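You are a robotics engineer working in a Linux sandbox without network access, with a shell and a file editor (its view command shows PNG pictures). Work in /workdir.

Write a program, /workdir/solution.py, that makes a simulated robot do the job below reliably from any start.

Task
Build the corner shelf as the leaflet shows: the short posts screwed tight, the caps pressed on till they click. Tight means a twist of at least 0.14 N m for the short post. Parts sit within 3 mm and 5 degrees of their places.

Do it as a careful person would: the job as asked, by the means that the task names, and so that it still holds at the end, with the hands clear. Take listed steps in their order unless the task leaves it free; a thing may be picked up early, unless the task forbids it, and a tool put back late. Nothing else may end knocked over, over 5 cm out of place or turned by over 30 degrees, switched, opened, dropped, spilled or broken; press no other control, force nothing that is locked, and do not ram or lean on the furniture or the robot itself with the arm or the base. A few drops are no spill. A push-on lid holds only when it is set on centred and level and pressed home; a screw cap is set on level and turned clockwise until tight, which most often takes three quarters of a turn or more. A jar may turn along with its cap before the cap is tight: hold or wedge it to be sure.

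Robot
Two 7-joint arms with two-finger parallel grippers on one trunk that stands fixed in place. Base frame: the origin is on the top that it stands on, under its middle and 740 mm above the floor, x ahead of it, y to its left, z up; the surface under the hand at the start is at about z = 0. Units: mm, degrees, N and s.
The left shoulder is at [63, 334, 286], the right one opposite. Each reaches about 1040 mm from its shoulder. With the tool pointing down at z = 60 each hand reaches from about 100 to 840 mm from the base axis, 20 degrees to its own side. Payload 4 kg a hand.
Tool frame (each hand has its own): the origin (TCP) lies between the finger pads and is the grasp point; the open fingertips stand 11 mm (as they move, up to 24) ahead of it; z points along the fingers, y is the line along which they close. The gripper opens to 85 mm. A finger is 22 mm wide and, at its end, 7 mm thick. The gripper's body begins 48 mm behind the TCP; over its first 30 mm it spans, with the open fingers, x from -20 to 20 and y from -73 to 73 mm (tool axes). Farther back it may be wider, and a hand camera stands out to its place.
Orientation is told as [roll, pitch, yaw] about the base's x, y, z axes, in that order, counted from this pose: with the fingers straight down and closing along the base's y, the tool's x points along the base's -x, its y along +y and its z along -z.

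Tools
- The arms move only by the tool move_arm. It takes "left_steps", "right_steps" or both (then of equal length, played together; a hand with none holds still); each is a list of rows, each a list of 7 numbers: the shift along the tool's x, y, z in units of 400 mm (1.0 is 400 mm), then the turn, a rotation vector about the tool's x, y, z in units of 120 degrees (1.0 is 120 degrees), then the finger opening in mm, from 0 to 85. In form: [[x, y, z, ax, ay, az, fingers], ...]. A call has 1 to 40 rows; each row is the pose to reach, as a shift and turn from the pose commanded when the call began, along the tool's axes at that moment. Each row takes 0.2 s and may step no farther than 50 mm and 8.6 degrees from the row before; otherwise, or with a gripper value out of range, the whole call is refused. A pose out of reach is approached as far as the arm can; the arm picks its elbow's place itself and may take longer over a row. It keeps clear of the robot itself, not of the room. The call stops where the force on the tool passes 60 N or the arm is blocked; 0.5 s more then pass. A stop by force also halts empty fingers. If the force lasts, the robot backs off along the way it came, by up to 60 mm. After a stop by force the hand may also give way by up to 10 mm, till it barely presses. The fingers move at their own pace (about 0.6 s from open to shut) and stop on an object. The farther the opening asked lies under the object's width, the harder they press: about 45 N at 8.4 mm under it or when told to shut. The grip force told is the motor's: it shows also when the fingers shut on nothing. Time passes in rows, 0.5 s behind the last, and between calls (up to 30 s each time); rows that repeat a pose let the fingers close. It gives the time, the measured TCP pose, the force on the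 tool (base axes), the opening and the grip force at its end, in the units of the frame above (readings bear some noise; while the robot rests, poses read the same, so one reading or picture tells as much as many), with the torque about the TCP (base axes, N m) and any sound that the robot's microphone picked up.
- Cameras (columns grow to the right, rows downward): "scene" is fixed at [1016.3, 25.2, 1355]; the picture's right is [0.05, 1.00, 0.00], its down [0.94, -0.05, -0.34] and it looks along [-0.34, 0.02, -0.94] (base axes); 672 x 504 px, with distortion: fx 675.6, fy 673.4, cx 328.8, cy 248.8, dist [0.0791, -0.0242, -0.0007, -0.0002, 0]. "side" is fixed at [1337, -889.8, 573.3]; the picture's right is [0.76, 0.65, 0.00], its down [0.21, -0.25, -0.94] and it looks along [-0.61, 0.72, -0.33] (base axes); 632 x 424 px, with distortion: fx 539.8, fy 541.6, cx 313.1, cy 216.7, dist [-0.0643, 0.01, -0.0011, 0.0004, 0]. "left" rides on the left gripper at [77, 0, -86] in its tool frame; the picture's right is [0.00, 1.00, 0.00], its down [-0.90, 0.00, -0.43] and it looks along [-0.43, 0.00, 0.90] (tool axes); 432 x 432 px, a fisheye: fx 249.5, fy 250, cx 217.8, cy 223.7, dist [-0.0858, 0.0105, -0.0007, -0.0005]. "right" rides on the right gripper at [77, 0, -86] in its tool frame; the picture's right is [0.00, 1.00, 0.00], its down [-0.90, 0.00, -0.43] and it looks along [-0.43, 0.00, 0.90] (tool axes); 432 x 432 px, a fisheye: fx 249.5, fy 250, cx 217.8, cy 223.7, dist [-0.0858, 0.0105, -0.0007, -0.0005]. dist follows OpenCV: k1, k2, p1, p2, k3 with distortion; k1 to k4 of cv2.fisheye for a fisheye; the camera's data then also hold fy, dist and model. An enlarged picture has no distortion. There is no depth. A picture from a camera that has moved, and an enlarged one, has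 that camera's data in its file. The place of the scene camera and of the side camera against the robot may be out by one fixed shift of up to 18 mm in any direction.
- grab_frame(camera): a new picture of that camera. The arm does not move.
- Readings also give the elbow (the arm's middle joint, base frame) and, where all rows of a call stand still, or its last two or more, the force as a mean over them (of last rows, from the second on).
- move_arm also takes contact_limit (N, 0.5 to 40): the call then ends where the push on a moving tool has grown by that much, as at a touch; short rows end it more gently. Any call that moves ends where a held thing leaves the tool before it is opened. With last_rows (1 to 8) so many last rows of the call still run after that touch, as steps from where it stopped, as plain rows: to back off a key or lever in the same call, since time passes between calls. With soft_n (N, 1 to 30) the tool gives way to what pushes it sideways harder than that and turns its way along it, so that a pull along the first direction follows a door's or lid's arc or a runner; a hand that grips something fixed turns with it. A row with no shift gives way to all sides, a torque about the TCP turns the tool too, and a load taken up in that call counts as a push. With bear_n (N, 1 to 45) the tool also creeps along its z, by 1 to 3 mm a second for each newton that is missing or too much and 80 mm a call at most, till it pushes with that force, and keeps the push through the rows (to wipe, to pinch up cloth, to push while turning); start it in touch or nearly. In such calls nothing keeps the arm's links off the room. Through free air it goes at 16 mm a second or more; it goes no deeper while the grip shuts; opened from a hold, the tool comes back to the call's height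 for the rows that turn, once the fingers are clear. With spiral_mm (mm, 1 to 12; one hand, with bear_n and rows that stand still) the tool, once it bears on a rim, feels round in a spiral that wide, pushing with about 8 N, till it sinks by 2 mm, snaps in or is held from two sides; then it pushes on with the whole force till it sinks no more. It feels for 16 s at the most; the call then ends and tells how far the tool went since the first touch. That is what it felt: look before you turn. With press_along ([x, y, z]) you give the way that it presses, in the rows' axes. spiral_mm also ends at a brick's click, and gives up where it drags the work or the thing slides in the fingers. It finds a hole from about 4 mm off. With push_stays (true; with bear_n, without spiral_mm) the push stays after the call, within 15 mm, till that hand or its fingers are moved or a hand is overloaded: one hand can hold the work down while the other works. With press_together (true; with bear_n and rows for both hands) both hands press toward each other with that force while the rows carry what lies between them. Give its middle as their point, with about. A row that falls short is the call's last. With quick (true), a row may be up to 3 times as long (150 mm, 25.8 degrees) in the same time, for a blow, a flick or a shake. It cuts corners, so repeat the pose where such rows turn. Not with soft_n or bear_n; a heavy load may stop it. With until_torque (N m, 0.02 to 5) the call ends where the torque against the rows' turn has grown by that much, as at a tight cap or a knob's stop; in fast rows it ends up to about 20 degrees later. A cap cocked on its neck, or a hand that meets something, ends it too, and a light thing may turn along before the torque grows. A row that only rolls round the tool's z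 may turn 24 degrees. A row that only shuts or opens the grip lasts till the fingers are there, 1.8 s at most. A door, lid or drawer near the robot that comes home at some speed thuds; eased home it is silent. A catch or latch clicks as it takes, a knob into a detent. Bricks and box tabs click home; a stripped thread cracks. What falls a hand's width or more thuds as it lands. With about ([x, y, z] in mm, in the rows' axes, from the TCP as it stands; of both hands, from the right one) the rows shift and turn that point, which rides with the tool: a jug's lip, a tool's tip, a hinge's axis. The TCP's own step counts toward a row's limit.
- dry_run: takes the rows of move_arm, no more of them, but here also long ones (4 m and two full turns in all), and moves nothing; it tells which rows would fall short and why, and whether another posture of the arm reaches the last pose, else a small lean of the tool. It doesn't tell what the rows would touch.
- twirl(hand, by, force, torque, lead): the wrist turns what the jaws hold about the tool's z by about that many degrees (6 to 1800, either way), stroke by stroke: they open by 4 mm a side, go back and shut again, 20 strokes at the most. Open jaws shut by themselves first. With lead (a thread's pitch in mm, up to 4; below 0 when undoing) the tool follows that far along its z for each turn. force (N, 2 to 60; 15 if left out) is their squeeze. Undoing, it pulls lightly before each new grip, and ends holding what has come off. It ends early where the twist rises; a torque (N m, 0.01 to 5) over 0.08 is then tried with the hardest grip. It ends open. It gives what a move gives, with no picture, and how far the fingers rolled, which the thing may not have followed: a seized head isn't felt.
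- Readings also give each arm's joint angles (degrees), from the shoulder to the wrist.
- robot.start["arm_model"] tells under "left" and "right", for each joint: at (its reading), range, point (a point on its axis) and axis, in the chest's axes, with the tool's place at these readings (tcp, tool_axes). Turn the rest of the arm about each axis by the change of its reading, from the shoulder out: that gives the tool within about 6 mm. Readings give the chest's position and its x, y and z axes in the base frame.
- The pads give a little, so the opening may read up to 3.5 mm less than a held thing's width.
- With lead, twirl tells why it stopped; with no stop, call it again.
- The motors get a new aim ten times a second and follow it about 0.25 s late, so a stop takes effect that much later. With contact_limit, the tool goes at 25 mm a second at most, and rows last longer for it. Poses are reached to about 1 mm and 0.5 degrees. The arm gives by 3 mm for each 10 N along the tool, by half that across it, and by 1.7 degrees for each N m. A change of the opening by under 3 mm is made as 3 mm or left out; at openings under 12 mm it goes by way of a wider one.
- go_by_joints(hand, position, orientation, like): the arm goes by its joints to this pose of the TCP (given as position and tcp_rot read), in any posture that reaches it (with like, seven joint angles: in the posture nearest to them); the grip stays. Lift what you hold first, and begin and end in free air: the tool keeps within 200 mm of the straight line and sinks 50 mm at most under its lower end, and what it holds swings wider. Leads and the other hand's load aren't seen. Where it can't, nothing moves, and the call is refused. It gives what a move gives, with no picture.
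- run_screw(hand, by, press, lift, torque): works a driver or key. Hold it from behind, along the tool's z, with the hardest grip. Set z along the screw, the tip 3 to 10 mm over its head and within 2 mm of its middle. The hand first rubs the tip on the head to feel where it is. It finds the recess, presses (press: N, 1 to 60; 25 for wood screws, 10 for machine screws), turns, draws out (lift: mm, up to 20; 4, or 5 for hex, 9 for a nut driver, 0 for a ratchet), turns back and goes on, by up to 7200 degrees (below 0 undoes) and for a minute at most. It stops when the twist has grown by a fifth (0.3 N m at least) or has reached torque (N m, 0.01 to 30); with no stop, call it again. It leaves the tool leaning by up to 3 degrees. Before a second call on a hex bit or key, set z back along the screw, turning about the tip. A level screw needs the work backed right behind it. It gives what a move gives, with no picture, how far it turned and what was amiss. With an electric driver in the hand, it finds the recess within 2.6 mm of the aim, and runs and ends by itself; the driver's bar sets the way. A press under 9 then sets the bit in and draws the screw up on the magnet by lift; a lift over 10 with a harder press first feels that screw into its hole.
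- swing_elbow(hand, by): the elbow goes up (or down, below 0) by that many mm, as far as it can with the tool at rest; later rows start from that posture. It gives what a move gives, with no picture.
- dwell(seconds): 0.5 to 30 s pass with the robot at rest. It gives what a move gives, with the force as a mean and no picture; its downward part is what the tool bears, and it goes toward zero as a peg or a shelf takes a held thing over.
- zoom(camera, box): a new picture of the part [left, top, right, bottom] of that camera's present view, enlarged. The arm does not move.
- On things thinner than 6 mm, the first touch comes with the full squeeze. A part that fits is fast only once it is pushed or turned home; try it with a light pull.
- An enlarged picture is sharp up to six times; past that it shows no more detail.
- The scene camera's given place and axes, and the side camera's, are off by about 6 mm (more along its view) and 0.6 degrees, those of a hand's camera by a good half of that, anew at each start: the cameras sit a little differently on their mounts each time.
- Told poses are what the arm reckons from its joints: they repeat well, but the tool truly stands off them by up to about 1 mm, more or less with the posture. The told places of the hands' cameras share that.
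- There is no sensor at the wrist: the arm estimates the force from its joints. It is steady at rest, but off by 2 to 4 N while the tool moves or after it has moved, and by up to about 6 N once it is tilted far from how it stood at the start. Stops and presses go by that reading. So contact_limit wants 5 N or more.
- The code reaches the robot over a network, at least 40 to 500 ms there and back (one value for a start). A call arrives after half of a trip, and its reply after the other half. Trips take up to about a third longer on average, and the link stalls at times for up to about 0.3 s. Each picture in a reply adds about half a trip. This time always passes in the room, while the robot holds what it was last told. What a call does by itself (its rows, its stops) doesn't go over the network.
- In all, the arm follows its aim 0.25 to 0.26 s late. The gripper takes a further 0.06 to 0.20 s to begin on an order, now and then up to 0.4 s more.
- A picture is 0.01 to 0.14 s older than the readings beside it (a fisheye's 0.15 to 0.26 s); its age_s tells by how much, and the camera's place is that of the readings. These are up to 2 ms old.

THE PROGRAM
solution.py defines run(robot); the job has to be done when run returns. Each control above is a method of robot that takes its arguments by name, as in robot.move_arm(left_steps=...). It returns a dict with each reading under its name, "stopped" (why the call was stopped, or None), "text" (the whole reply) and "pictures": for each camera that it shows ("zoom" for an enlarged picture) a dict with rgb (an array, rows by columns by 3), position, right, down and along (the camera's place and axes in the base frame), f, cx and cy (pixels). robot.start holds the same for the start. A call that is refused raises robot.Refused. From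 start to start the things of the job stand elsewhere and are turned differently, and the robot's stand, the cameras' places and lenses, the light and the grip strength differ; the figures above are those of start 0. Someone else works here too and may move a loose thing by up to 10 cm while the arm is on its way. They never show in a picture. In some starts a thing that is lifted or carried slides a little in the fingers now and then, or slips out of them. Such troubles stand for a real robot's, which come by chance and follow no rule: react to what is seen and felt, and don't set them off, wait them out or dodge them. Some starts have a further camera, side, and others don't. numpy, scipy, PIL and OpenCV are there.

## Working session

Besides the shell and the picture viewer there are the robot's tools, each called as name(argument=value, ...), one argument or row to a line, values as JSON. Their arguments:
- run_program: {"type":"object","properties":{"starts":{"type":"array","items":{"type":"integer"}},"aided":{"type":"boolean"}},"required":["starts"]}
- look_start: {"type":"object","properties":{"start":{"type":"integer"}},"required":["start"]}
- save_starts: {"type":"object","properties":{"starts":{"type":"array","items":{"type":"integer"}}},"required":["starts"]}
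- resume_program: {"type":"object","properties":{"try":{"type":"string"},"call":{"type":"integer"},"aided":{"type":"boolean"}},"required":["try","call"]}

Start 0 reads:
time_s: 0.0
left_position: [434.7, 410.4, 359.8]
left_tcp_rot: [0.0, 0.0, 0.0]
left_contact_force: [0.0, 0.0, 0.0]
left_ft_torque: [0.0, 0.0, 0.0]
left_grip_width: 85.2
left_grasp_force: 0.0
left_joint angles: [36.0, 14.1, 62.8, 87.6, -12.5, 86.0, -153.0]
left_elbow: [151.9, 273.9, 693.2]
right_position: [498.7, -335.2, 244.3]
right_tcp_rot: [0.0, 0.0, 0.0]
right_contact_force: [0.0, 0.0, 0.0]
right_ft_torque: [0.0, 0.0, 0.0]
right_grip_width: 85.2
right_grasp_force: 0.0
right_joint angles: [132.0, -54.3, 84.4, 94.1, 53.9, 92.1, 131.4]
right_elbow: [294.0, -573.9, 537.0]
chest position: [0.2, 0.0, 285.8]
chest axes: [[1.0, 0.0, 0.0], [0.0, 1.0, 0.0], [0.0, 0.0, 1.0]]
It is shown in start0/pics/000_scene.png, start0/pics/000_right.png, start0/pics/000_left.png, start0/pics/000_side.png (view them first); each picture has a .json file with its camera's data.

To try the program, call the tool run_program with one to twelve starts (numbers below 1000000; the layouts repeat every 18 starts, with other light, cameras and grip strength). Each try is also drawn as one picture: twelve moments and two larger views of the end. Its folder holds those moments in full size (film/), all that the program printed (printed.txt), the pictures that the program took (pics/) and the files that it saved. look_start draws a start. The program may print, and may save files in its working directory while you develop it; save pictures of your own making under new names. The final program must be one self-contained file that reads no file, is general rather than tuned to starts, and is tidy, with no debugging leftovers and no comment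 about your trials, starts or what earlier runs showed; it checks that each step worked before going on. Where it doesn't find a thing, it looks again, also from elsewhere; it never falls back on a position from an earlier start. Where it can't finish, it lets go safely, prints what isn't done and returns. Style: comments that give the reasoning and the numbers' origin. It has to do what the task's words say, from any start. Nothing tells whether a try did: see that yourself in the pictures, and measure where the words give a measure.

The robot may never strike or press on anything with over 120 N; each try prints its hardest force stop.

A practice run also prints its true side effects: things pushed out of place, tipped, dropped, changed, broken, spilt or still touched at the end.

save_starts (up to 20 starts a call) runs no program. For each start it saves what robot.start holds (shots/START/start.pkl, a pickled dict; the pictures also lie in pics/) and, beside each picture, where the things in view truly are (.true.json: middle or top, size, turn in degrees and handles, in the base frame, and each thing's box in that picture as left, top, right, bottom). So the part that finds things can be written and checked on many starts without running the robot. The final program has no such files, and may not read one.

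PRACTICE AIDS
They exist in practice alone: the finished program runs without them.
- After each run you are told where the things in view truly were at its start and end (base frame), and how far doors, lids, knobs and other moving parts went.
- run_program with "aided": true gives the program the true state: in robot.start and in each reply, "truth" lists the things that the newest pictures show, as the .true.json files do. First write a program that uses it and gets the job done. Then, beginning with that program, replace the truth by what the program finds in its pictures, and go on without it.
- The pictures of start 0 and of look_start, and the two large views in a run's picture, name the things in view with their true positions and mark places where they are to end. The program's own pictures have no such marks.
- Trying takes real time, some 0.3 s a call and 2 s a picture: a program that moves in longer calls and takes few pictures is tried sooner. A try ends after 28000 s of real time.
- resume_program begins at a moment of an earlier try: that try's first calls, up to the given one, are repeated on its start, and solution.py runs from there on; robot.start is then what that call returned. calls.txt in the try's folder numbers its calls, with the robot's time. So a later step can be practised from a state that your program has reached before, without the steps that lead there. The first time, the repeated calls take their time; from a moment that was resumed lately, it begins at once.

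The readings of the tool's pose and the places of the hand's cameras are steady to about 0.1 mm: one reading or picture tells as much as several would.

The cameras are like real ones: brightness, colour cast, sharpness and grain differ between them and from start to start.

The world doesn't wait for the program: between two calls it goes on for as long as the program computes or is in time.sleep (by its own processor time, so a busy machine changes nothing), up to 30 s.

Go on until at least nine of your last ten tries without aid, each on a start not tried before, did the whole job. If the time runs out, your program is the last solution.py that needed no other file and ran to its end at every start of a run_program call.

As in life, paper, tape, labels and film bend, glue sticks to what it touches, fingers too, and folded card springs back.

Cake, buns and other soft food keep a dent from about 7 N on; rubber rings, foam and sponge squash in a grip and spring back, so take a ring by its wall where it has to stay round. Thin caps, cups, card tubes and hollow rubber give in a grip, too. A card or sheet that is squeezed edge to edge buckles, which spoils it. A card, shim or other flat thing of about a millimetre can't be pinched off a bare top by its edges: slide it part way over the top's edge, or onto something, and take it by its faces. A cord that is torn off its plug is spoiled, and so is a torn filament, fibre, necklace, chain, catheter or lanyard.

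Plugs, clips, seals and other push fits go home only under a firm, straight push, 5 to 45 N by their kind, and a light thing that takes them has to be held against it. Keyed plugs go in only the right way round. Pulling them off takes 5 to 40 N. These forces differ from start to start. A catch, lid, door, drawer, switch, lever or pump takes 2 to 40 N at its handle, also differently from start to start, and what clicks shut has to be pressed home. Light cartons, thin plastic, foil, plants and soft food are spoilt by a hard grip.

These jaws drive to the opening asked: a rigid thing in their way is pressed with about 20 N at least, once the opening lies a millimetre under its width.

```bash
cd /workdir; ls -laR . | head -60; for f in start0/pics/*.json; do echo $f; cat $f; echo; done; nproc; free -g; python3 -c "import cv2, scipy, numpy; print(cv2.__version__, scipy.__version__, numpy.__version__)"; python3 --version; pip list 2>/dev/null
```

```text
.:
total 16
drwxr-xr-x  4 agent agent 4096 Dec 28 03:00 .
drwxr-xr-x 22 root  root  4096 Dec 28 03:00 ..
drwxr-xr-x  2 agent agent 4096 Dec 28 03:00 pics
drwxr-xr-x  3 agent agent 4096 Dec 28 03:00 start0

./pics:
total 8
drwxr-xr-x 2 agent agent 4096 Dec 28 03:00 .
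drwxr-xr-x 4 agent agent 4096 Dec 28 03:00 ..

./start0:
total 12
drwxr-xr-x 3 agent agent 4096 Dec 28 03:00 .
drwxr-xr-x 4 agent agent 4096 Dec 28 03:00 ..
drwxr-xr-x 2 agent agent 4096 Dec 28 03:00 pics

./start0/pics:
total 1516
drwxr-xr-x 2 agent agent   4096 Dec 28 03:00 .
drwxr-xr-x 3 agent agent   4096 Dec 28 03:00 ..
-rw-r--r-- 1 agent agent    267 Jan  1  1970 000_left.json
-rw-r--r-- 1 agent agent 296747 Jan  1  1970 000_left.png
-rw-r--r-- 1 agent agent    269 Jan  1  1970 000_right.json
-rw-r--r-- 1 agent agent 264963 Jan  1  1970 000_right.png
-rw-r--r-- 1 agent agent    273 Jan  1  1970 000_scene.json
-rw-r--r-- 1 agent agent 504765 Jan  1  1970 000_scene.png
-rw-r--r-- 1 agent agent    273 Jan  1  1970 000_side.json
-rw-r--r-- 1 agent agent 452484 Jan  1  1970 000_side.png
start0/pics/000_left.json
{"position": [358.5, 409.8, 446.2], "right": [-0.0003, 1.0, 0.0], "down": [0.9031, 0.0002, 0.4295], "along": [0.4295, 0.0001, -0.9031], "f": 249.5, "cx": 217.8, "cy": 223.7, "fy": 250.0, "dist": [-0.0858, 0.0105, -0.0007, -0.0005], "model": "fisheye", "age_s": 0.214}
start0/pics/000_right.json
{"position": [422.0, -336.0, 331.3], "right": [0.0004, 1.0, 0.0002], "down": [0.903, -0.0005, 0.4296], "along": [0.4296, 0.0001, -0.903], "f": 249.5, "cx": 217.8, "cy": 223.7, "fy": 250.0, "dist": [-0.0858, 0.0105, -0.0007, -0.0005], "model": "fisheye", "age_s": 0.226}
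start0/pics/000_scene.json
{"position": [1016.3, 25.2, 1355.0], "right": [0.0495, 0.9988, 0.0], "down": [0.9379, -0.0465, -0.3437], "along": [-0.3433, 0.017, -0.9391], "f": 675.6, "cx": 328.8, "cy": 248.8, "fy": 673.4, "dist": [0.0791, -0.0242, -0.0007, -0.0002, 0], "model": "radial", "age_s": 0.02}
start0/pics/000_side.json
{"position": [1337.0, -889.8, 573.3], "right": [0.7634, 0.6459, 0.0], "down": [0.2114, -0.2499, -0.9449], "along": [-0.6103, 0.7214, -0.3273], "f": 539.8, "cx": 313.1, "cy": 216.7, "fy": 541.6, "dist": [-0.0643, 0.01, -0.0011, 0.0004, 0], "model": "radial", "age_s": 0.026}
2
               total        used        free      shared  buff/cache   available
Mem:               3           0           3           0           0           3
Swap:              0           0           0
4.12.0 1.16.1 2.3.5
Python 3.13.15
```

View /workdir/start0/pics/000_scene.png

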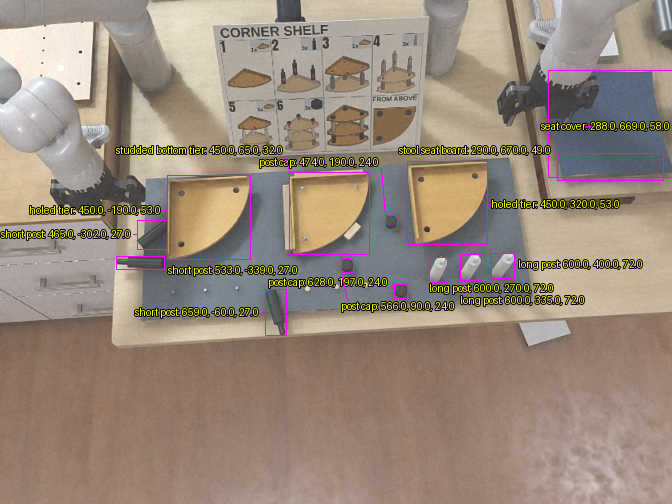

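View /workdir/start0/pics/000_side.png

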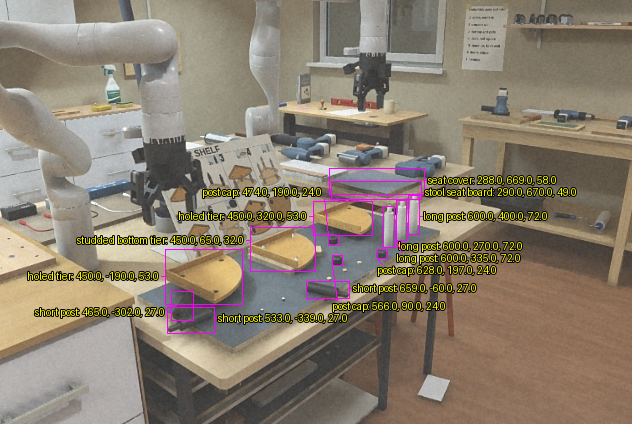

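View /workdir/start0/pics/000_left.png

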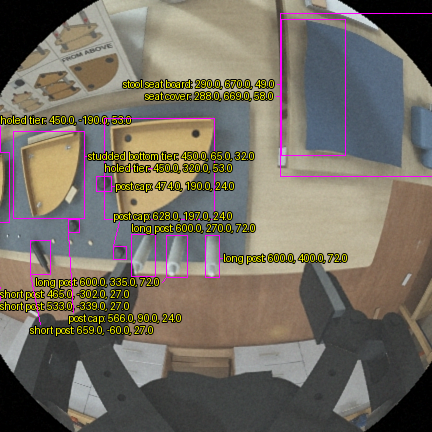

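View /workdir/start0/pics/000_right.png

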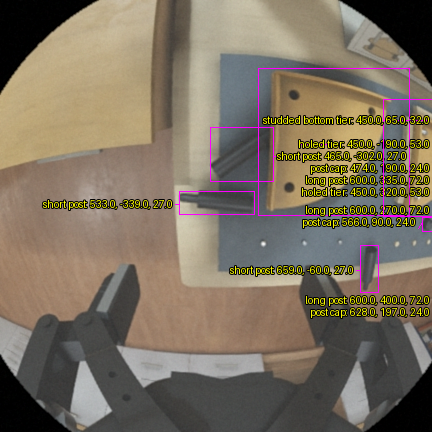

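save_starts(
  starts=[0,1,2,3,4,5,6,7,8,9,10,11,12,13,14,15,16,17],
)

```text
shots/0: start.pkl, pics/000_scene.true.json, pics/000_right.true.json, pics/000_left.true.json, pics/000_side.true.json
shots/1: start.pkl, pics/000_scene.true.json, pics/000_right.true.json, pics/000_left.true.json, pics/000_side.true.json
shots/2: start.pkl, pics/000_scene.true.json, pics/000_right.true.json, pics/000_left.true.json, pics/000_side.true.json
shots/3: start.pkl, pics/000_scene.true.json, pics/000_right.true.json, pics/000_left.true.json, pics/000_side.true.json
shots/4: start.pkl, pics/000_scene.true.json, pics/000_right.true.json, pics/000_left.true.json, pics/000_side.true.json
shots/5: start.pkl, pics/000_scene.true.json, pics/000_right.true.json, pics/000_left.true.json, pics/000_side.true.json
shots/6: start.pkl, pics/000_scene.true.json, pics/000_right.true.json, pics/000_left.true.json, pics/000_side.true.json
shots/7: start.pkl, pics/000_scene.true.json, pics/000_right.true.json, pics/000_left.true.json, pics/000_side.true.json
shots/8: start.pkl, pics/000_scene.true.json, pics/000_right.true.json, pics/000_left.true.json, pics/000_side.true.json
shots/9: start.pkl, pics/000_scene.true.json, pics/000_right.true.json, pics/000_left.true.json, pics/000_side.true.json
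shots/10: start.pkl, pics/000_scene.true.json, pics/000_right.true.json, pics/000_left.true.json, pics/000_side.true.json
shots/11: start.pkl, pics/000_scene.true.json, pics/000_right.true.json, pics/000_left.true.json, pics/000_side.true.json
shots/12: start.pkl, pics/000_scene.true.json, pics/000_right.true.json, pics/000_left.true.json, pics/000_side.true.json
shots/13: start.pkl, pics/000_scene.true.json, pics/000_right.true.json, pics/000_left.true.json, pics/000_side.true.json
shots/14: start.pkl, pics/000_scene.true.json, pics/000_right.true.json, pics/000_left.true.json, pics/000_side.true.json
shots/15: start.pkl, pics/000_scene.true.json, pics/000_right.true.json, pics/000_left.true.json, pics/000_side.true.json
shots/16: start.pkl, pics/000_scene.true.json, pics/000_right.true.json, pics/000_left.true.json, pics/000_side.true.json
shots/17: start.pkl, pics/000_scene.true.json, pics/000_right.true.json, pics/000_left.true.json, pics/000_side.true.json
```

```bash
cd /workdir; cat > solution.py <<'E'
def run(robot):
    print({k:v for k,v in robot.start.items() if k not in ('pictures',)})
    for cam,box in [("scene",[205,10,435,160]),("scene",[215,30,325,100]),("scene",[320,30,430,100]),("scene",[215,85,325,155]),("scene",[320,85,430,155]),("scene",[270,160,380,270]),("scene",[150,160,260,270]),("scene",[420,230,530,310]),("scene",[150,260,400,340]),("side",[240,215,340,290]),("side",[150,240,260,340]),("side",[340,185,440,270])]:
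        r=robot.zoom(camera=cam,box=box)
    print(r['text'], r.keys())
    print({k:v for k,v in r['pictures']['zoom'].items() if k!='rgb'}, r['pictures']['zoom']['rgb'].shape)
E
```

```text
(no output)
```

run_program(
  starts=[0],
  aided=true,
)

```text
start 0: the program ran to its end; ended at 2 s after 12 calls; force stops 0; side effects: none; picture: runs/002_start0/film.png
truly, at the start (base frame, mm): holed tier middle [450.0, -190.0, 53.0], turned 90.0 degrees; holed tier middle [450.0, 320.0, 53.0], turned 90.0 degrees; long post middle [600.0, 270.0, 72.0], turned 90.0 degrees; long post middle [600.0, 335.0, 72.0], turned 90.0 degrees; long post middle [600.0, 400.0, 72.0], turned 90.0 degrees; short post middle [465.0, -302.0, 27.0], turned 127.0 degrees; post cap middle [628.0, 197.0, 24.0], turned -46.0 degrees; short post middle [533.0, -339.0, 27.0], turned -96.0 degrees; post cap middle [566.0, 90.0, 24.0], turned 53.0 degrees; short post middle [659.0, -60.0, 27.0], turned 14.0 degrees; post cap middle [474.0, 190.0, 24.0], turned 154.0 degrees; seat cover middle [288.0, 669.0, 58.0], its own corners [[418.0, 786.0, 59.0], [170.0, 791.0, 59.0], [163.0, 559.0, 59.0], [411.0, 554.0, 59.0]], 100% lying open; stool seat board middle [290.0, 670.0, 49.0], turned 180.0 degrees; studded bottom tier middle [450.0, 65.0, 32.0], turned 90.0 degrees
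truly, at the end (base frame, mm): holed tier middle [450.0, -190.0, 53.0], turned 90.0 degrees; holed tier middle [450.0, 320.0, 53.0], turned 90.0 degrees; long post middle [600.0, 270.0, 72.0], turned 90.0 degrees; long post middle [600.0, 335.0, 72.0], turned 90.0 degrees; long post middle [600.0, 400.0, 72.0], turned 90.0 degrees; short post middle [465.0, -302.0, 27.0], turned 127.0 degrees; post cap middle [628.0, 197.0, 24.0], turned -46.0 degrees; short post middle [533.0, -339.0, 27.0], turned -96.0 degrees; post cap middle [566.0, 90.0, 24.0], turned 53.0 degrees; short post middle [659.0, -60.0, 27.0], turned 14.0 degrees; post cap middle [474.0, 190.0, 24.0], turned 154.0 degrees; seat cover middle [288.0, 669.0, 58.0], its own corners [[418.0, 786.0, 59.0], [170.0, 791.0, 59.0], [163.0, 559.0, 59.0], [411.0, 554.0, 59.0]], 100% lying open; stool seat board middle [290.0, 670.0, 49.0], turned 180.0 degrees; studded bottom tier middle [450.0, 65.0, 32.0], turned 90.0 degrees
tilt': 0, 'foot_top_z': [15.0, 33.0]}, {'name': 'seat cover', 'centre': [288.0, 669.0, 58.0], 'corners': [[163.0, 559.0, 59.0], [411.0, 554.0, 59.0], [418.0, 786.0, 59.0], [170.0, 791.0, 59.0]], 'top_z': 59.0, 'own_corners': [[418.0, 786.0, 59.0], [170.0, 791.0, 59.0], [163.0, 559.0, 59.0], [411.0, 554.0, 59.0]], 'lies_open': 1.0}, {'name': 'stool seat board', 'centre': [290.0, 670.0, 49.0], 'size': [240.0, 220.0, 18.0], 'yaw': 180.0, 'tilt': 0, 'foot_top_z': [40.0, 58.0]}, {'name': 'studded bottom tier', 'centre': [450.0, 65.0, 32.0], 'size': [170.0, 170.0, 33.0], 'yaw': 90.0, 'tilt': 0, 'foot_top_z': [15.0, 48.0]}], 'arm_model': {'left': {'at': [35.98, 14.06, 62.83, 87.57, -12.51, 86.02, -152.99], 'range': [[-175.0, 175.0], [-126.0, 126.0], [-175.0, 175.0], [2.0, 145.0], [-175.0, 175.0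], [-117.0, 117.0], [-175.0, 175.0]], 'point': [[60.0, 330.0, -128.3], [63.2, 334.3, 0.0], [108.3, 309.5, 204.1], [152.4, 273.9, 406.8], [340.3, 362.7, 390.9], [434.6, 410.6, 383.5], [434.6, 410.4, 216.0]], 'axis': [[0.0, 0.0, -1.0], [0.5875, 0.8092, 0.0], [0.1966, -0.1428, 0.97], [-0.4301, 0.8765, 0.2162], [0.8886, 0.4533, -0.0697], [-0.4544, 0.8908, 0.0], [-0.0002, -0.0001, -1.0]], 'slides': [False, False, False, False, False, False, False], 'tcp': [434.6, 410.4, 74.0], 'tool_axes': [[-1.0, -0.0003, 0.0002], [-0.0003, 1.0, -0.0001], [-0.0002, -0.0001, -1.0]]}, 'right': {'at': [132.0, -54.25, 84.37, 94.08, 53.92, 92.14, 131.39], 'range': [[-175.0, 175.0], [-126.0, 126.0], [-175.0, 175.0], [2.0, 145.0], [-175.0, 175.0], [-117.0, 117.0], [-175.0, 175.0]], 'point': [[60.0, -330.0, -128.3], [64.0, -326.4, 0.0], [183.0, -449.0, 122.9], [294.3, -573.6, 251.0], [429.1, -415.0, 264.0], [498.9, -335.5, 268.0], [498.8, -335.3, 100.6]], 'axis': [[0.0, 0.0, 1.0], [-0.7432, -0.6691, 0.0], [-0.543, 0.6032, -0.5842], [-0.4619, 0.3665, 0.8077], [-0.6608, -0.7496, -0.0378], [-0.7501, 0.6613, 0.0002], [-0.0001, -0.0004, 1.0]], 'slides': [False, False, False, False, False, False, False], 'tcp': [498.8, -335.3, -41.5], 'tool_axes': [[-1.0, 0.0002, -0.0001], [0.0002, 1.0, 0.0004], [0.0001, 0.0004, -1.0]]}}}
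4.96 times; it has an f, cx and cy of its own dict_keys(['stopped', 'text', '4.96 times; it has an f, cx and cy of its own', 'truth', 'pictures'])
{'position': array([1337. , -889.8,  573.3]), 'right': array([0.7634, 0.6459, 0.    ]), 'down': array([ 0.2114, -0.2499, -0.9449]), 'along': array([-0.6103,  0.7214, -0.3273]), 'f': 2675.4, 'cx': -66.6, 'cy': 156.8, 'age_s': 0.036} (421, 632, 3)
```

```bash
cd /workdir; ls -R runs | head -60; cat runs/002_start0/calls.txt; cat shots/0/pics/000_scene.true.json
```

```text
runs:
002_start0

runs/002_start0:
calls.txt
film
film.png
pics
printed.txt
solution.py

runs/002_start0/film:
00_0s.png
01_0s.png
02_0s.png
03_0s.png
04_0s.png
05_0s.png
06_2s.png
07_2s.png
08_2s.png
09_2s.png
10_2s.png
11_2s.png

runs/002_start0/pics:
000_left.json
000_left.png
000_right.json
000_right.png
000_scene.json
000_scene.png
000_side.json
000_side.png
001_zoom.json
001_zoom.png
002_zoom.json
002_zoom.png
003_zoom.json
003_zoom.png
004_zoom.json
004_zoom.png
005_zoom.json
005_zoom.png
006_zoom.json
006_zoom.png
007_zoom.json
007_zoom.png
008_zoom.json
008_zoom.png
009_zoom.json
009_zoom.png
010_zoom.json
010_zoom.png
011_zoom.json
011_zoom.png
012_zoom.json
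012_zoom.png
1 0.1 s zoom
2 0.2 s zoom
3 0.4 s zoom
4 0.6 s zoom
5 0.7 s zoom
6 0.9 s zoom
7 1.0 s zoom
8 1.2 s zoom
9 1.3 s zoom
10 1.5 s zoom
11 1.6 s zoom
12 1.8 s zoom
{"time_s": 0.0, "things": [{"name": "holed tier", "centre": [450.0, -190.0, 53.0], "size": [170.0, 170.0, 25.0], "yaw": 90.0, "tilt": 0, "foot_top_z": [40.0, 65.0], "box": [167, 175, 250, 259]}, {"name": "holed tier", "centre": [450.0, 320.0, 53.0], "size": [170.0, 170.0, 25.0], "yaw": 90.0, "tilt": 0, "foot_top_z": [40.0, 65.0], "box": [407, 161, 487, 244]}, {"name": "long post", "centre": [600.0, 270.0, 72.0], "size": [24.0, 24.0, 113.0], "yaw": 90.0, "tilt": 0, "foot_top_z": [15.0, 128.0], "box": [429, 257, 447, 282]}, {"name": "long post", "centre": [600.0, 335.0, 72.0], "size": [24.0, 24.0, 113.0], "yaw": 90.0, "tilt": 0, "foot_top_z": [15.0, 128.0], "box": [460, 254, 481, 280]}, {"name": "long post", "centre": [600.0, 400.0, 72.0], "size": [24.0, 24.0, 113.0], "yaw": 90.0, "tilt": 0, "foot_top_z": [15.0, 128.0], "box": [491, 253, 514, 278]}, {"name": "short post", "centre": [465.0, -302.0, 27.0], "size": [24.0, 24.0, 95.0], "yaw": 127.0, "tilt": 90, "foot_top_z": [15.0, 39.0], "box": [137, 220, 167, 249]}, {"name": "post cap", "centre": [628.0, 197.0, 24.0], "size": [26.0, 26.0, 18.0], "yaw": -46.0, "tilt": 0, "foot_top_z": [15.0, 33.0], "box": [394, 284, 407, 298]}, {"name": "short post", "centre": [533.0, -339.0, 27.0], "size": [24.0, 24.0, 95.0], "yaw": -96.0, "tilt": 90, "foot_top_z": [15.0, 39.0], "box": [116, 256, 164, 269]}, {"name": "post cap", "centre": [566.0, 90.0, 24.0], "size": [26.0, 26.0, 18.0], "yaw": 53.0, "tilt": 0, "foot_top_z": [15.0, 33.0], "box": [341, 258, 353, 272]}, {"name": "short post", "centre": [659.0, -60.0, 27.0], "size": [24.0, 24.0, 95.0], "yaw": 14.0, "tilt": 90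, "foot_top_z": [15.0, 39.0], "box": [265, 289, 286, 335]}, {"name": "post cap", "centre": [474.0, 190.0, 24.0], "size": [26.0, 26.0, 18.0], "yaw": 154.0, "tilt": 0, "foot_top_z": [15.0, 33.0], "box": [385, 215, 397, 229]}, {"name": "seat cover", "centre": [288.0, 669.0, 58.0], "corners": [[163.0, 559.0, 59.0], [411.0, 554.0, 59.0], [418.0, 786.0, 59.0], [170.0, 791.0, 59.0]], "top_z": 59.0, "own_corners": [[418.0, 786.0, 59.0], [170.0, 791.0, 59.0], [163.0, 559.0, 59.0], [411.0, 554.0, 59.0]], "lies_open": 1.0, "box": [548, 70, 676, 177]}, {"name": "stool seat board", "centre": [290.0, 670.0, 49.0], "size": [240.0, 220.0, 18.0], "yaw": 180.0, "tilt": 0, "foot_top_z": [40.0, 58.0], "box": [557, 153, 663, 180]}, {"name": "studded bottom tier", "centre": [450.0, 65.0, 32.0], "size": [170.0, 170.0, 33.0], "yaw": 90.0, "tilt": 0, "foot_top_z": [15.0, 48.0], "box": [289, 172, 369, 254]}]}
```

View /workdir/runs/002_start0/pics/001_zoom.png

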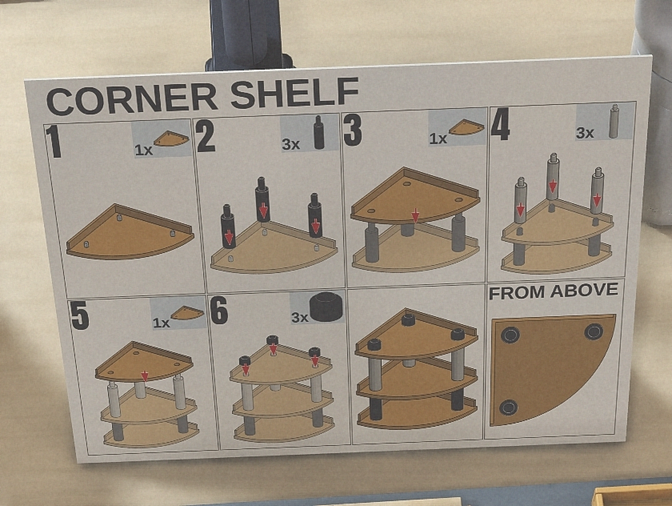

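```bash
cd /workdir; cat > mont.py <<'E'
import sys, cv2, numpy as np
def mont(files, out, cols=2, w=672):
    ims=[]
    for f in files:
        im=cv2.imread(f) if isinstance(f,str) else f
        h=int(im.shape[0]*w/im.shape[1]); im=cv2.resize(im,(w,h),interpolation=cv2.INTER_AREA if w<im.shape[1] else cv2.INTER_CUBIC)
        if isinstance(f,str): cv2.putText(im,'/'.join(f.split('/')[-3:]).replace('/pics','').replace('.png',''),(3,12),0,0.4,(0,255,255),1)
        ims.append(im)
    H=max(i.shape[0] for i in ims)
    ims=[np.pad(i,((0,H-i.shape[0]),(0,0),(0,0))) for i in ims]
    while len(ims)%cols: ims.append(np.zeros_like(ims[0]))
    cv2.imwrite(out,np.vstack([np.hstack(ims[i:i+cols]) for i in range(0,len(ims),cols)]))
if __name__=='__main__':
    mont(sys.argv[4:],sys.argv[1],int(sys.argv[2]),int(sys.argv[3]))
E
P=runs/002_start0/pics; python3 mont.py /tmp/a.png 2 672 $P/00[2-5]_zoom.png; python3 mont.py /tmp/b.png 3 560 $P/00[6-9]_zoom.png $P/01[0-2]_zoom.png
```

```text
(no output)
```

View /tmp/a.png

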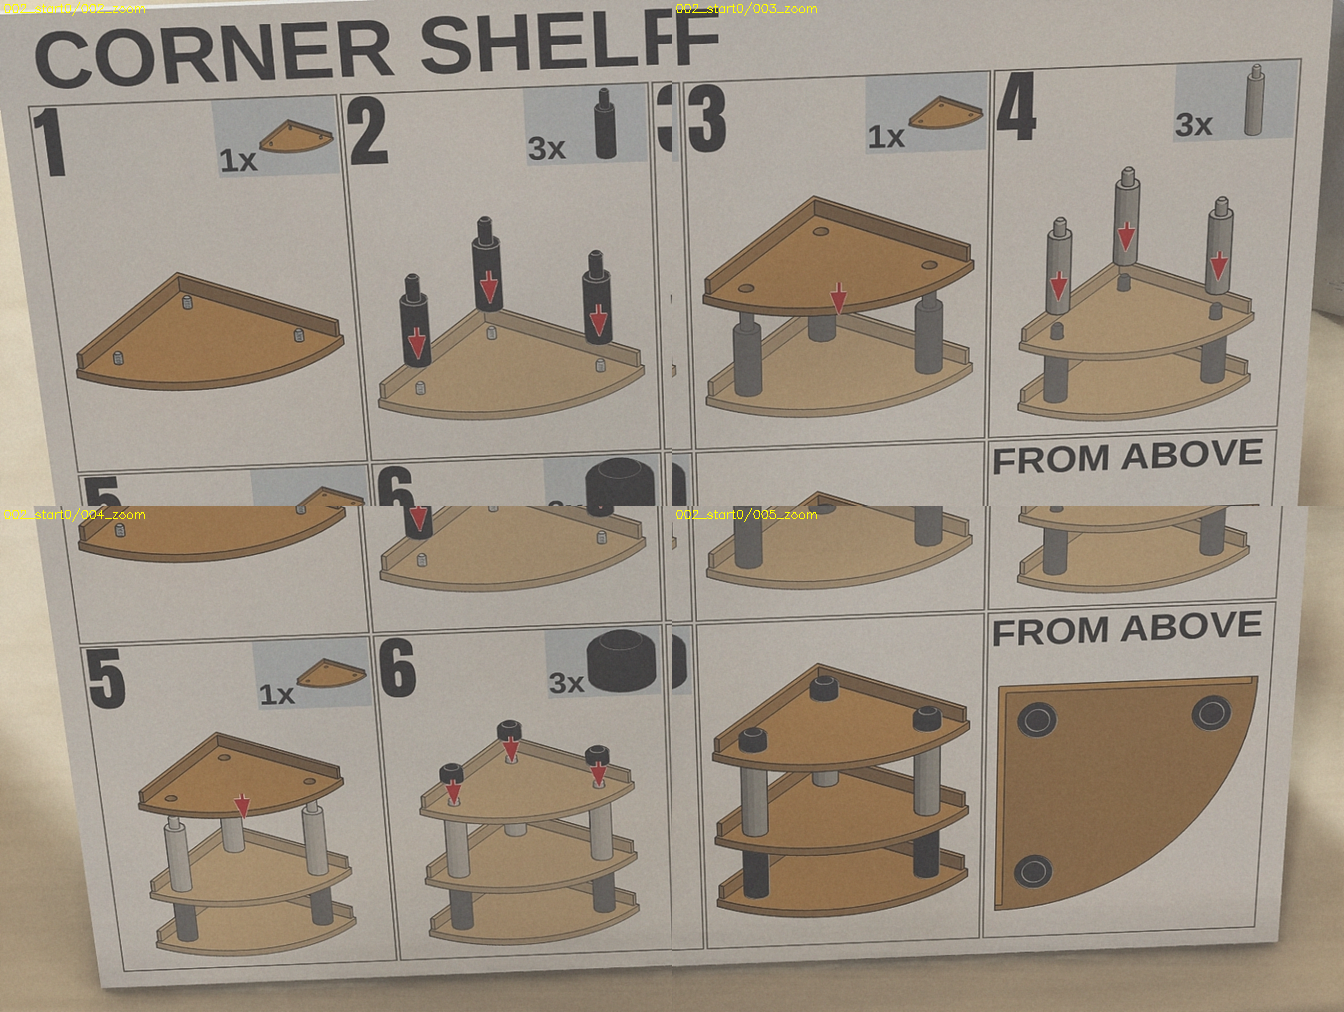

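View /tmp/b.png

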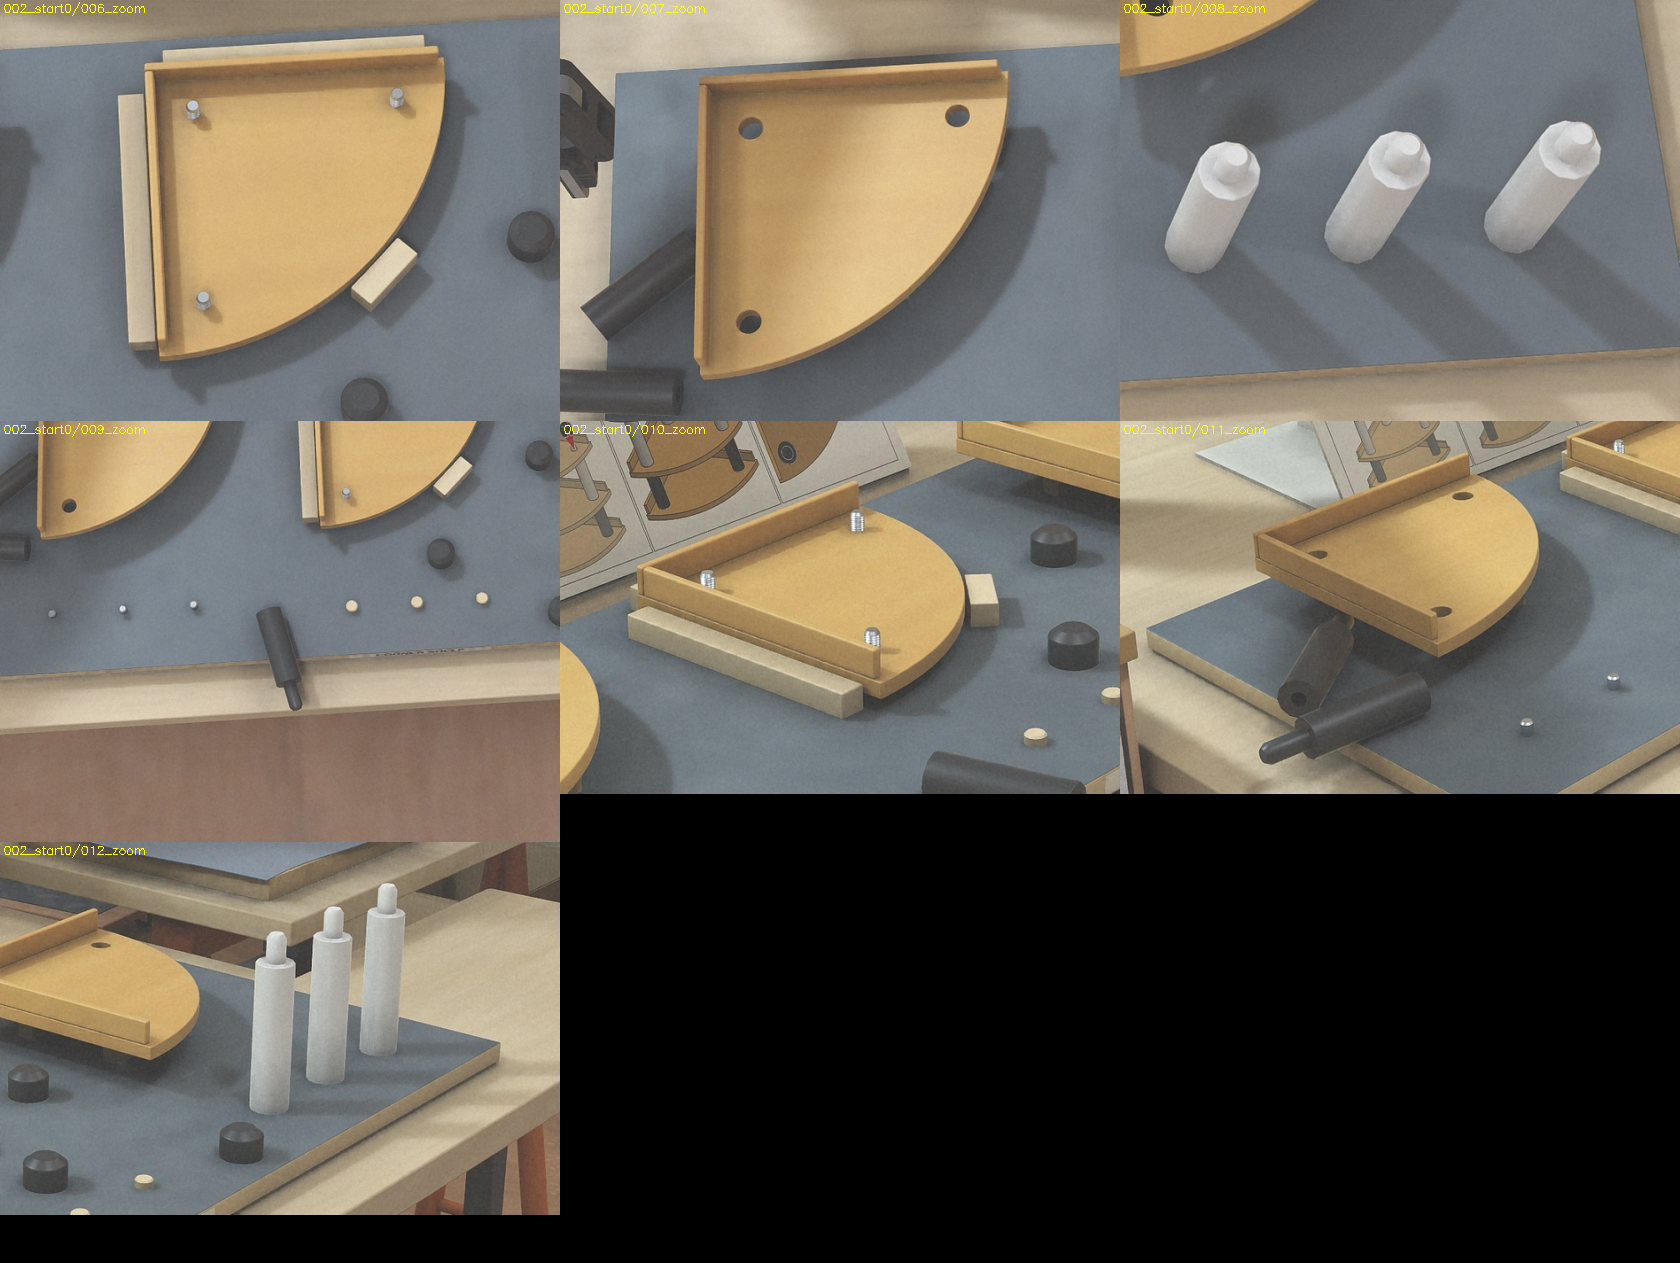

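```bash
cd /workdir; python3 mont.py /tmp/a.png 3 620 shots/{0..8}/pics/000_scene.png; python3 mont.py /tmp/b.png 3 620 shots/{9..17}/pics/000_scene.png
cat > tr.py <<'E'
import json,glob,pickle
for s in range(18):
    th={}
    for f in glob.glob(f'shots/{s}/pics/*.true.json'):
        for t in json.load(open(f))['things']:
            th[(t['name'],tuple(t.get('centre',[])))]=t
    st=pickle.load(open(f'shots/{s}/start.pkl','rb'))
    print('START',s,st['left_position'],st['right_position'],list(st['pictures']), st['pictures']['scene']['position'])
    for n in ['studded bottom tier','holed tier','short post','long post','post cap']:
        print('  ',n,[ (t['centre'],t['yaw'],t['tilt']) for k,t in sorted(th.items()) if k[0]==n], {tuple(t['size']) for k,t in th.items() if k[0]==n})
    print('   other',{k[0] for k in th}-{'studded bottom tier','holed tier','short post','long post','post cap'})
E
python3 tr.py | sed 's/\.0//g'
```

```text
START 0 [434.7, 410.4, 359.8] [498.7, -335.2, 244.3] ['scene', 'right', 'left', 'side'] [1016.3   25.2 1355. ]
   studded bottom tier [([450, 65, 32], 90, 0)] {(170, 170, 33)}
   holed tier [([450, -190, 53], 90, 0), ([450, 320, 53], 90, 0)] {(170, 170, 25)}
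   short post [([465, -302, 27], 127, 90), ([533, -339, 27], -96, 90), ([659, -60, 27], 14, 90)] {(24, 24, 95)}
   long post [([600, 270, 72], 90, 0), ([600, 335, 72], 90, 0), ([600, 400, 72], 90, 0)] {(24, 24, 113)}
   post cap [([474, 190, 24], 154, 0), ([566, 90, 24], 53, 0), ([628, 197, 24], -46, 0)] {(26, 26, 18)}
   other {'stool seat board', 'seat cover'}
START 1 [378.9, 261.2, 356.3] [367.9, -76.8, 350] ['scene', 'right', 'left', 'side'] [ 695.7   51.4 1055.4]
   studded bottom tier [([450, 65, 32], 90, 0)] {(170, 170, 33)}
   holed tier [([450, -190, 53], 90, 0), ([450, 320, 53], 90, 0)] {(170, 170, 25)}
   short post [([484, -326, 27], 88, 90), ([585, -126, 27], 118, 90), ([650, -136, 27], 171, 90)] {(24, 24, 95)}
   long post [([600, 270, 72], 90, 0), ([600, 335, 72], 90, 0), ([600, 400, 72], 90, 0)] {(24, 24, 113)}
   post cap [([479, 201, 24], -60, 0), ([491, -123, 24], 125, 0), ([674, -55, 9], -153, 0)] {(26, 26, 18)}
   other {'corner shelf kit board', 'corner shelf leaflet'}
START 2 [441.2, 317.3, 287.8] [452.3, -82.7, 351.1] ['scene', 'right', 'left', 'side'] [891.4 108.2 967.9]
   studded bottom tier [([450, 65, 32], 90, 0)] {(170, 170, 33)}
   holed tier [([450, -190, 53], 90, 0), ([450, 320, 53], 90, 0)] {(170, 170, 25)}
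   short post [([538, -51, 27], 163, 90), ([599, -332, 27], 98, 90), ([692, -137, 15], -43, 108)] {(24, 24, 95)}
   long post [([600, 270, 72], 90, 0), ([600, 335, 72], 90, 0), ([600, 400, 72], 90, 0)] {(24, 24, 113)}
   post cap [([479, -64, 24], 116, 0), ([515, 178, 24], 90, 0), ([609, 212, 24], 17, 0)] {(26, 26, 18)}
   other {'corner shelf kit board', 'seat cover', 'corner shelf leaflet'}
START 3 [438.3, 448.1, 356.7] [375.4, -20.3, 356.1] ['scene', 'right', 'left', 'side'] [ 756.1   92.7 1094.9]
   studded bottom tier [([450, 65, 32], 90, 0)] {(170, 170, 33)}
   holed tier [([450, -190, 53], 90, 0), ([450, 320, 53], 90, 0)] {(170, 170, 25)}
   short post [([520, -325, 27], -135, 91), ([594, 53, 27], -137, 90), ([624, -363, 18], -59, 107)] {(24, 24, 95)}
   long post [([600, 270, 72], 90, 0), ([600, 335, 72], 90, 0), ([600, 400, 72], 90, 0)] {(24, 24, 113)}
   post cap [([524, 414, 24], -75, 0), ([675, 329, 9], 130, 0), ([682, 86, 9], 13, 0)] {(26, 26, 18)}
   other {'stool seat board', 'corner shelf kit board', 'seat cover', 'corner shelf leaflet'}
START 4 [372, 270.6, 346.6] [367.4, -78.5, 322.3] ['scene', 'right', 'left', 'side'] [ 718.3   28.8 1066.5]
   studded bottom tier [([450, 15, 32], 90, 0)] {(170, 170, 33)}
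   holed tier [([450, -240, 53], 90, 0), ([450, 270, 53], 90, 0)] {(170, 170, 25)}
   short post [([529, -107, 27], 100, 90), ([593, -105, 27], -161, 90), ([604, -380, 27], 80, 90)] {(24, 24, 95)}
   long post [([600, 220, 72], 90, 0), ([600, 285, 72], 90, 0), ([600, 350, 72], 90, 0)] {(24, 24, 113)}
   post cap [([547, 231, 24], 103, 0), ([614, 136, 24], -147, 0), ([683, 384, 9], -121, 0)] {(26, 26, 18)}
   other {'corner shelf kit board', 'corner shelf leaflet'}
START 5 [421.5, 183.1, 351.9] [499.8, -212.2, 264.5] ['scene', 'right', 'left', 'side'] [ 741.4  107.6 1029.2]
   studded bottom tier [([400, 15, 32], 90, 0)] {(170, 170, 33)}
   holed tier [([400, -240, 53], 90, 0), ([400, 270, 53], 90, 0)] {(170, 170, 25)}
   short post [([532, -206, 27], -31, 90), ([631, -236, 12], -87, 90), ([633, -44, 12], 105, 90)] {(24, 24, 95)}
   long post [([550, 220, 72], 90, 0), ([550, 285, 72], 90, 0), ([550, 350, 72], 90, 0)] {(24, 24, 113)}
   post cap [([488, -146, 24], -67, 0), ([562, -96, 24], -23, 0), ([582, 101, 24], 149, 0)] {(26, 26, 18)}
   other {'corner shelf kit board', 'corner shelf leaflet'}
START 6 [420.8, 635.2, 283] [479.4, -256.3, 271.4] ['scene', 'right', 'left', 'side'] [ 815.6  413.2 1126.6]
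   studded bottom tier [([450, -35, 32], 90, 0)] {(170, 170, 33)}
   holed tier [([450, -290, 53], 90, 0), ([450, 220, 53], 90, 0)] {(170, 170, 25)}
   short post [([562, -163, 27], 142, 90), ([646, -428, 27], 88, 90), ([683, -201, 15], -57, 79)] {(24, 24, 95)}
   long post [([600, 170, 72], 90, 0), ([600, 235, 72], 90, 0), ([600, 300, 72], 90, 0)] {(24, 24, 113)}
   post cap [([535, -393, 24], -132, 0), ([554, 167, 24], -52, 0), ([685, -105, 9], -160, 0)] {(26, 26, 18)}
   other {'stool seat board', 'cordless stapler', 'seat cover', 'cordless stapler trigger'}
START 7 [429.2, 333.7, 271] [444.9, -117.7, 305] ['scene', 'right', 'left', 'side'] [ 729.2   74.  1029.2]
   studded bottom tier [([450, 65, 32], 90, 0)] {(170, 170, 33)}
   holed tier [([450, -190, 53], 90, 0), ([450, 320, 53], 90, 0)] {(170, 170, 25)}
   short post [([487, -55, 27], 95, 90), ([616, -279, 27], 162, 90), ([705, 83, 12], 91, 91)] {(24, 24, 95)}
   long post [([600, 270, 72], 90, 0), ([600, 335, 72], 90, 0), ([600, 400, 72], 90, 0)] {(24, 24, 113)}
   post cap [([513, -130, 24], -173, 0), ([548, 191, 24], 46, 0), ([677, 244, 9], 153, 0)] {(26, 26, 18)}
   other {'stool seat board', 'corner shelf kit board', 'seat cover', 'corner shelf leaflet'}
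START 8 [438.1, 321.8, 337.3] [456.4, -57.7, 279.6] ['scene', 'right', 'left', 'side'] [ 843.  -148.6  979.9]
   studded bottom tier [([450, 65, 32], 90, 0)] {(170, 170, 33)}
   holed tier [([450, -190, 53], 90, 0), ([450, 320, 53], 90, 0)] {(170, 170, 25)}
   short post [([501, -62, 27], 92, 90), ([646, 63, 27], 163, 90), ([678, -92, 12], -14, 90)] {(24, 24, 95)}
   long post [([600, 270, 72], 90, 0), ([600, 335, 72], 90, 0), ([600, 400, 72], 90, 0)] {(24, 24, 113)}
   post cap [([572, 83, 24], 117, 0), ([600, 227, 24], -86, 0), ([624, -39, 24], -65, 0)] {(26, 26, 18)}
   other {'corner shelf kit board', 'corner shelf leaflet'}
START 9 [397.5, 231.5, 364] [446.1, -111.3, 287] ['scene', 'right', 'left', 'side'] [ 691.3   -3.5 1039.7]
   studded bottom tier [([450, 65, 32], 90, 0)] {(170, 170, 33)}
   holed tier [([450, -190, 53], 90, 0), ([450, 320, 53], 90, 0)] {(170, 170, 25)}
   short post [([571, -92, 27], 102, 90), ([608, -22, 27], 158, 90), ([682, -272, 16], -65, 79)] {(24, 24, 95)}
   long post [([600, 270, 72], 90, 0), ([600, 335, 72], 90, 0), ([600, 400, 72], 90, 0)] {(24, 24, 113)}
   post cap [([555, 230, 24], 54, 0), ([645, -172, 24], 35, 0), ([669, 65, 15], -46, 41)] {(26, 26, 18)}
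   other {'corner shelf kit board', 'corner shelf leaflet'}
START 10 [405.4, 215, 308.6] [436.4, -145.3, 307.3] ['scene', 'right', 'left', 'side'] [ 783.3 -278.3  989.3]
   studded bottom tier [([450, 15, 32], 90, 0)] {(170, 170, 33)}
   holed tier [([450, -240, 53], 90, 0), ([450, 270, 53], 90, 0)] {(170, 170, 25)}
   short post [([594, -373, 27], -82, 90), ([619, -126, 27], -75, 90), ([629, -47, 27], 125, 90)] {(24, 24, 95)}
   long post [([600, 220, 72], 90, 0), ([600, 285, 72], 90, 0), ([600, 350, 72], 90, 0)] {(24, 24, 113)}
   post cap [([537, -215, 24], 107, 0), ([545, -148, 24], 47, 0), ([642, 197, 24], -67, 0)] {(26, 26, 18)}
   other {'corner shelf kit board', 'corner shelf leaflet'}
START 11 [445.4, 311.6, 349.1] [498.7, -335.7, 244] ['scene', 'right', 'left', 'side'] [ 766.8  154.5 1008.7]
   studded bottom tier [([450, 65, 32], 90, 0)] {(170, 170, 33)}
   holed tier [([450, -190, 53], 90, 0), ([450, 320, 53], 90, 0)] {(170, 170, 25)}
   short post [([537, -329, 27], -7, 90), ([655, -284, 27], -55, 90), ([688, 19, 12], 7, 90)] {(24, 24, 95)}
   long post [([600, 270, 72], 90, 0), ([600, 335, 72], 90, 0), ([600, 400, 72], 90, 0)] {(24, 24, 113)}
   post cap [([549, 296, 24], -165, 0), ([613, -59, 24], -44, 0), ([673, -47, 9], 150, 0)] {(26, 26, 18)}
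   other {'corner shelf kit board', 'corner shelf leaflet'}
START 12 [494, 308.2, 331.9] [437.8, -140.5, 325.4] ['scene', 'right', 'left', 'side'] [860.8 137.8 989.5]
   studded bottom tier [([400, 15, 32], 90, 0)] {(170, 170, 33)}
   holed tier [([400, -240, 53], 90, 0), ([400, 270, 53], 90, 0)] {(170, 170, 25)}
   short post [([404, -110, 27], 112, 90), ([581, -92, 27], -56, 90), ([632, -341, 15], 60, 79)] {(24, 24, 95)}
   long post [([550, 220, 72], 90, 0), ([550, 285, 72], 90, 0), ([550, 350, 72], 90, 0)] {(24, 24, 113)}
   post cap [([446, -132, 24], 2, 0), ([532, -186, 24], -140, 0), ([628, 241, 9], -75, 0)] {(26, 26, 18)}
   other {'corner shelf kit board', 'corner shelf leaflet'}
START 13 [429.8, 163.3, 345.4] [498.4, -215.6, 259.9] ['scene', 'right', 'left', 'side'] [ 890.  -140.7  997.5]
   studded bottom tier [([450, 65, 32], 90, 0)] {(170, 170, 33)}
   holed tier [([450, -190, 53], 90, 0), ([450, 320, 53], 90, 0)] {(170, 170, 25)}
   short post [([535, -322, 27], -158, 90), ([590, -363, 12], 15, 90), ([635, 30, 27], 81, 90)] {(24, 24, 95)}
   long post [([600, 270, 72], 90, 0), ([600, 335, 72], 90, 0), ([600, 400, 72], 90, 0)] {(24, 24, 113)}
   post cap [([574, -164, 24], 29, 0), ([638, -254, 24], 24, 0), ([683, -130, 9], -172, 0)] {(26, 26, 18)}
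   other {'corner shelf kit board', 'corner shelf leaflet'}
START 14 [397.9, 229.7, 296.1] [451.2, -90.4, 283.3] ['scene', 'right', 'left', 'side'] [786.2 304.4 974.4]
   studded bottom tier [([450, 65, 32], 90, 0)] {(170, 170, 33)}
   holed tier [([450, -190, 53], 90, 0), ([450, 320, 53], 90, 0)] {(170, 170, 25)}
   short post [([550, -321, 27], 113, 90), ([576, -166, 27], 48, 90), ([641, -308, 27], 149, 90)] {(24, 24, 95)}
   long post [([600, 270, 72], 90, 0), ([600, 335, 72], 90, 0), ([600, 400, 72], 90, 0)] {(24, 24, 113)}
   post cap [([569, 165, 24], 7, 0), ([616, 174, 24], 81, 0), ([685, -191, 9], 24, 0)] {(26, 26, 18)}
   other {'corner shelf kit board', 'corner shelf leaflet'}
START 15 [513.7, 295.3, 302] [443.4, -120.8, 316.1] ['scene', 'right', 'left', 'side'] [ 876.2   71.4 1018.6]
   studded bottom tier [([450, 65, 32], 90, 0)] {(170, 170, 33)}
   holed tier [([450, -190, 53], 90, 0), ([450, 320, 53], 90, 0)] {(170, 170, 25)}
   short post [([565, -267, 27], 47, 90), ([568, -381, 12], -87, 90), ([629, -139, 27], -129, 90)] {(24, 24, 95)}
   long post [([600, 270, 72], 90, 0), ([600, 335, 72], 90, 0), ([600, 400, 72], 90, 0)] {(24, 24, 113)}
   post cap [([579, 20, 24], 166, 0), ([641, 152, 24], 6, 0), ([697, 53, 9], -101, 180)] {(26, 26, 18)}
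   other {'corner shelf kit board', 'corner shelf leaflet'}
START 16 [447.4, 308.6, 294.3] [441.2, -128.6, 272.6] ['scene', 'right', 'left', 'side'] [ 831.   207.5 1005.7]
   studded bottom tier [([450, 65, 32], 90, 0)] {(170, 170, 33)}
   holed tier [([450, -190, 53], 90, 0), ([450, 320, 53], 90, 0)] {(170, 170, 25)}
   short post [([564, 32, 27], 155, 90), ([640, -58, 27], -119, 90), ([694, 77, 12], -24, 91)] {(24, 24, 95)}
   long post [([600, 270, 72], 90, 0), ([600, 335, 72], 90, 0), ([600, 400, 72], 90, 0)] {(24, 24, 113)}
   post cap [([484, 428, 24], 40, 0), ([498, -123, 24], 64, 0), ([548, -104, 24], 96, 0)] {(26, 26, 18)}
   other {'corner shelf kit board', 'corner shelf leaflet'}
START 17 [401.8, 224.7, 347] [499.1, -335.5, 244.6] ['scene', 'right', 'left', 'side'] [ 871.3   33.9 1016.5]
   studded bottom tier [([450, 65, 32], 90, 0)] {(170, 170, 33)}
   holed tier [([450, -190, 53], 90, 0), ([450, 320, 53], 90, 0)] {(170, 170, 25)}
   short post [([582, 18, 27], -168, 90), ([646, -31, 27], 131, 91), ([685, -319, 15], -55, 79)] {(24, 24, 95)}
   long post [([600, 270, 72], 90, 0), ([600, 335, 72], 90, 0), ([600, 400, 72], 90, 0)] {(24, 24, 113)}
   post cap [([545, -132, 24], 6, 0), ([548, 426, 24], 163, 0), ([576, -69, 24], 124, 0)] {(26, 26, 18)}
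   other {'corner shelf kit board', 'corner shelf leaflet'}
```

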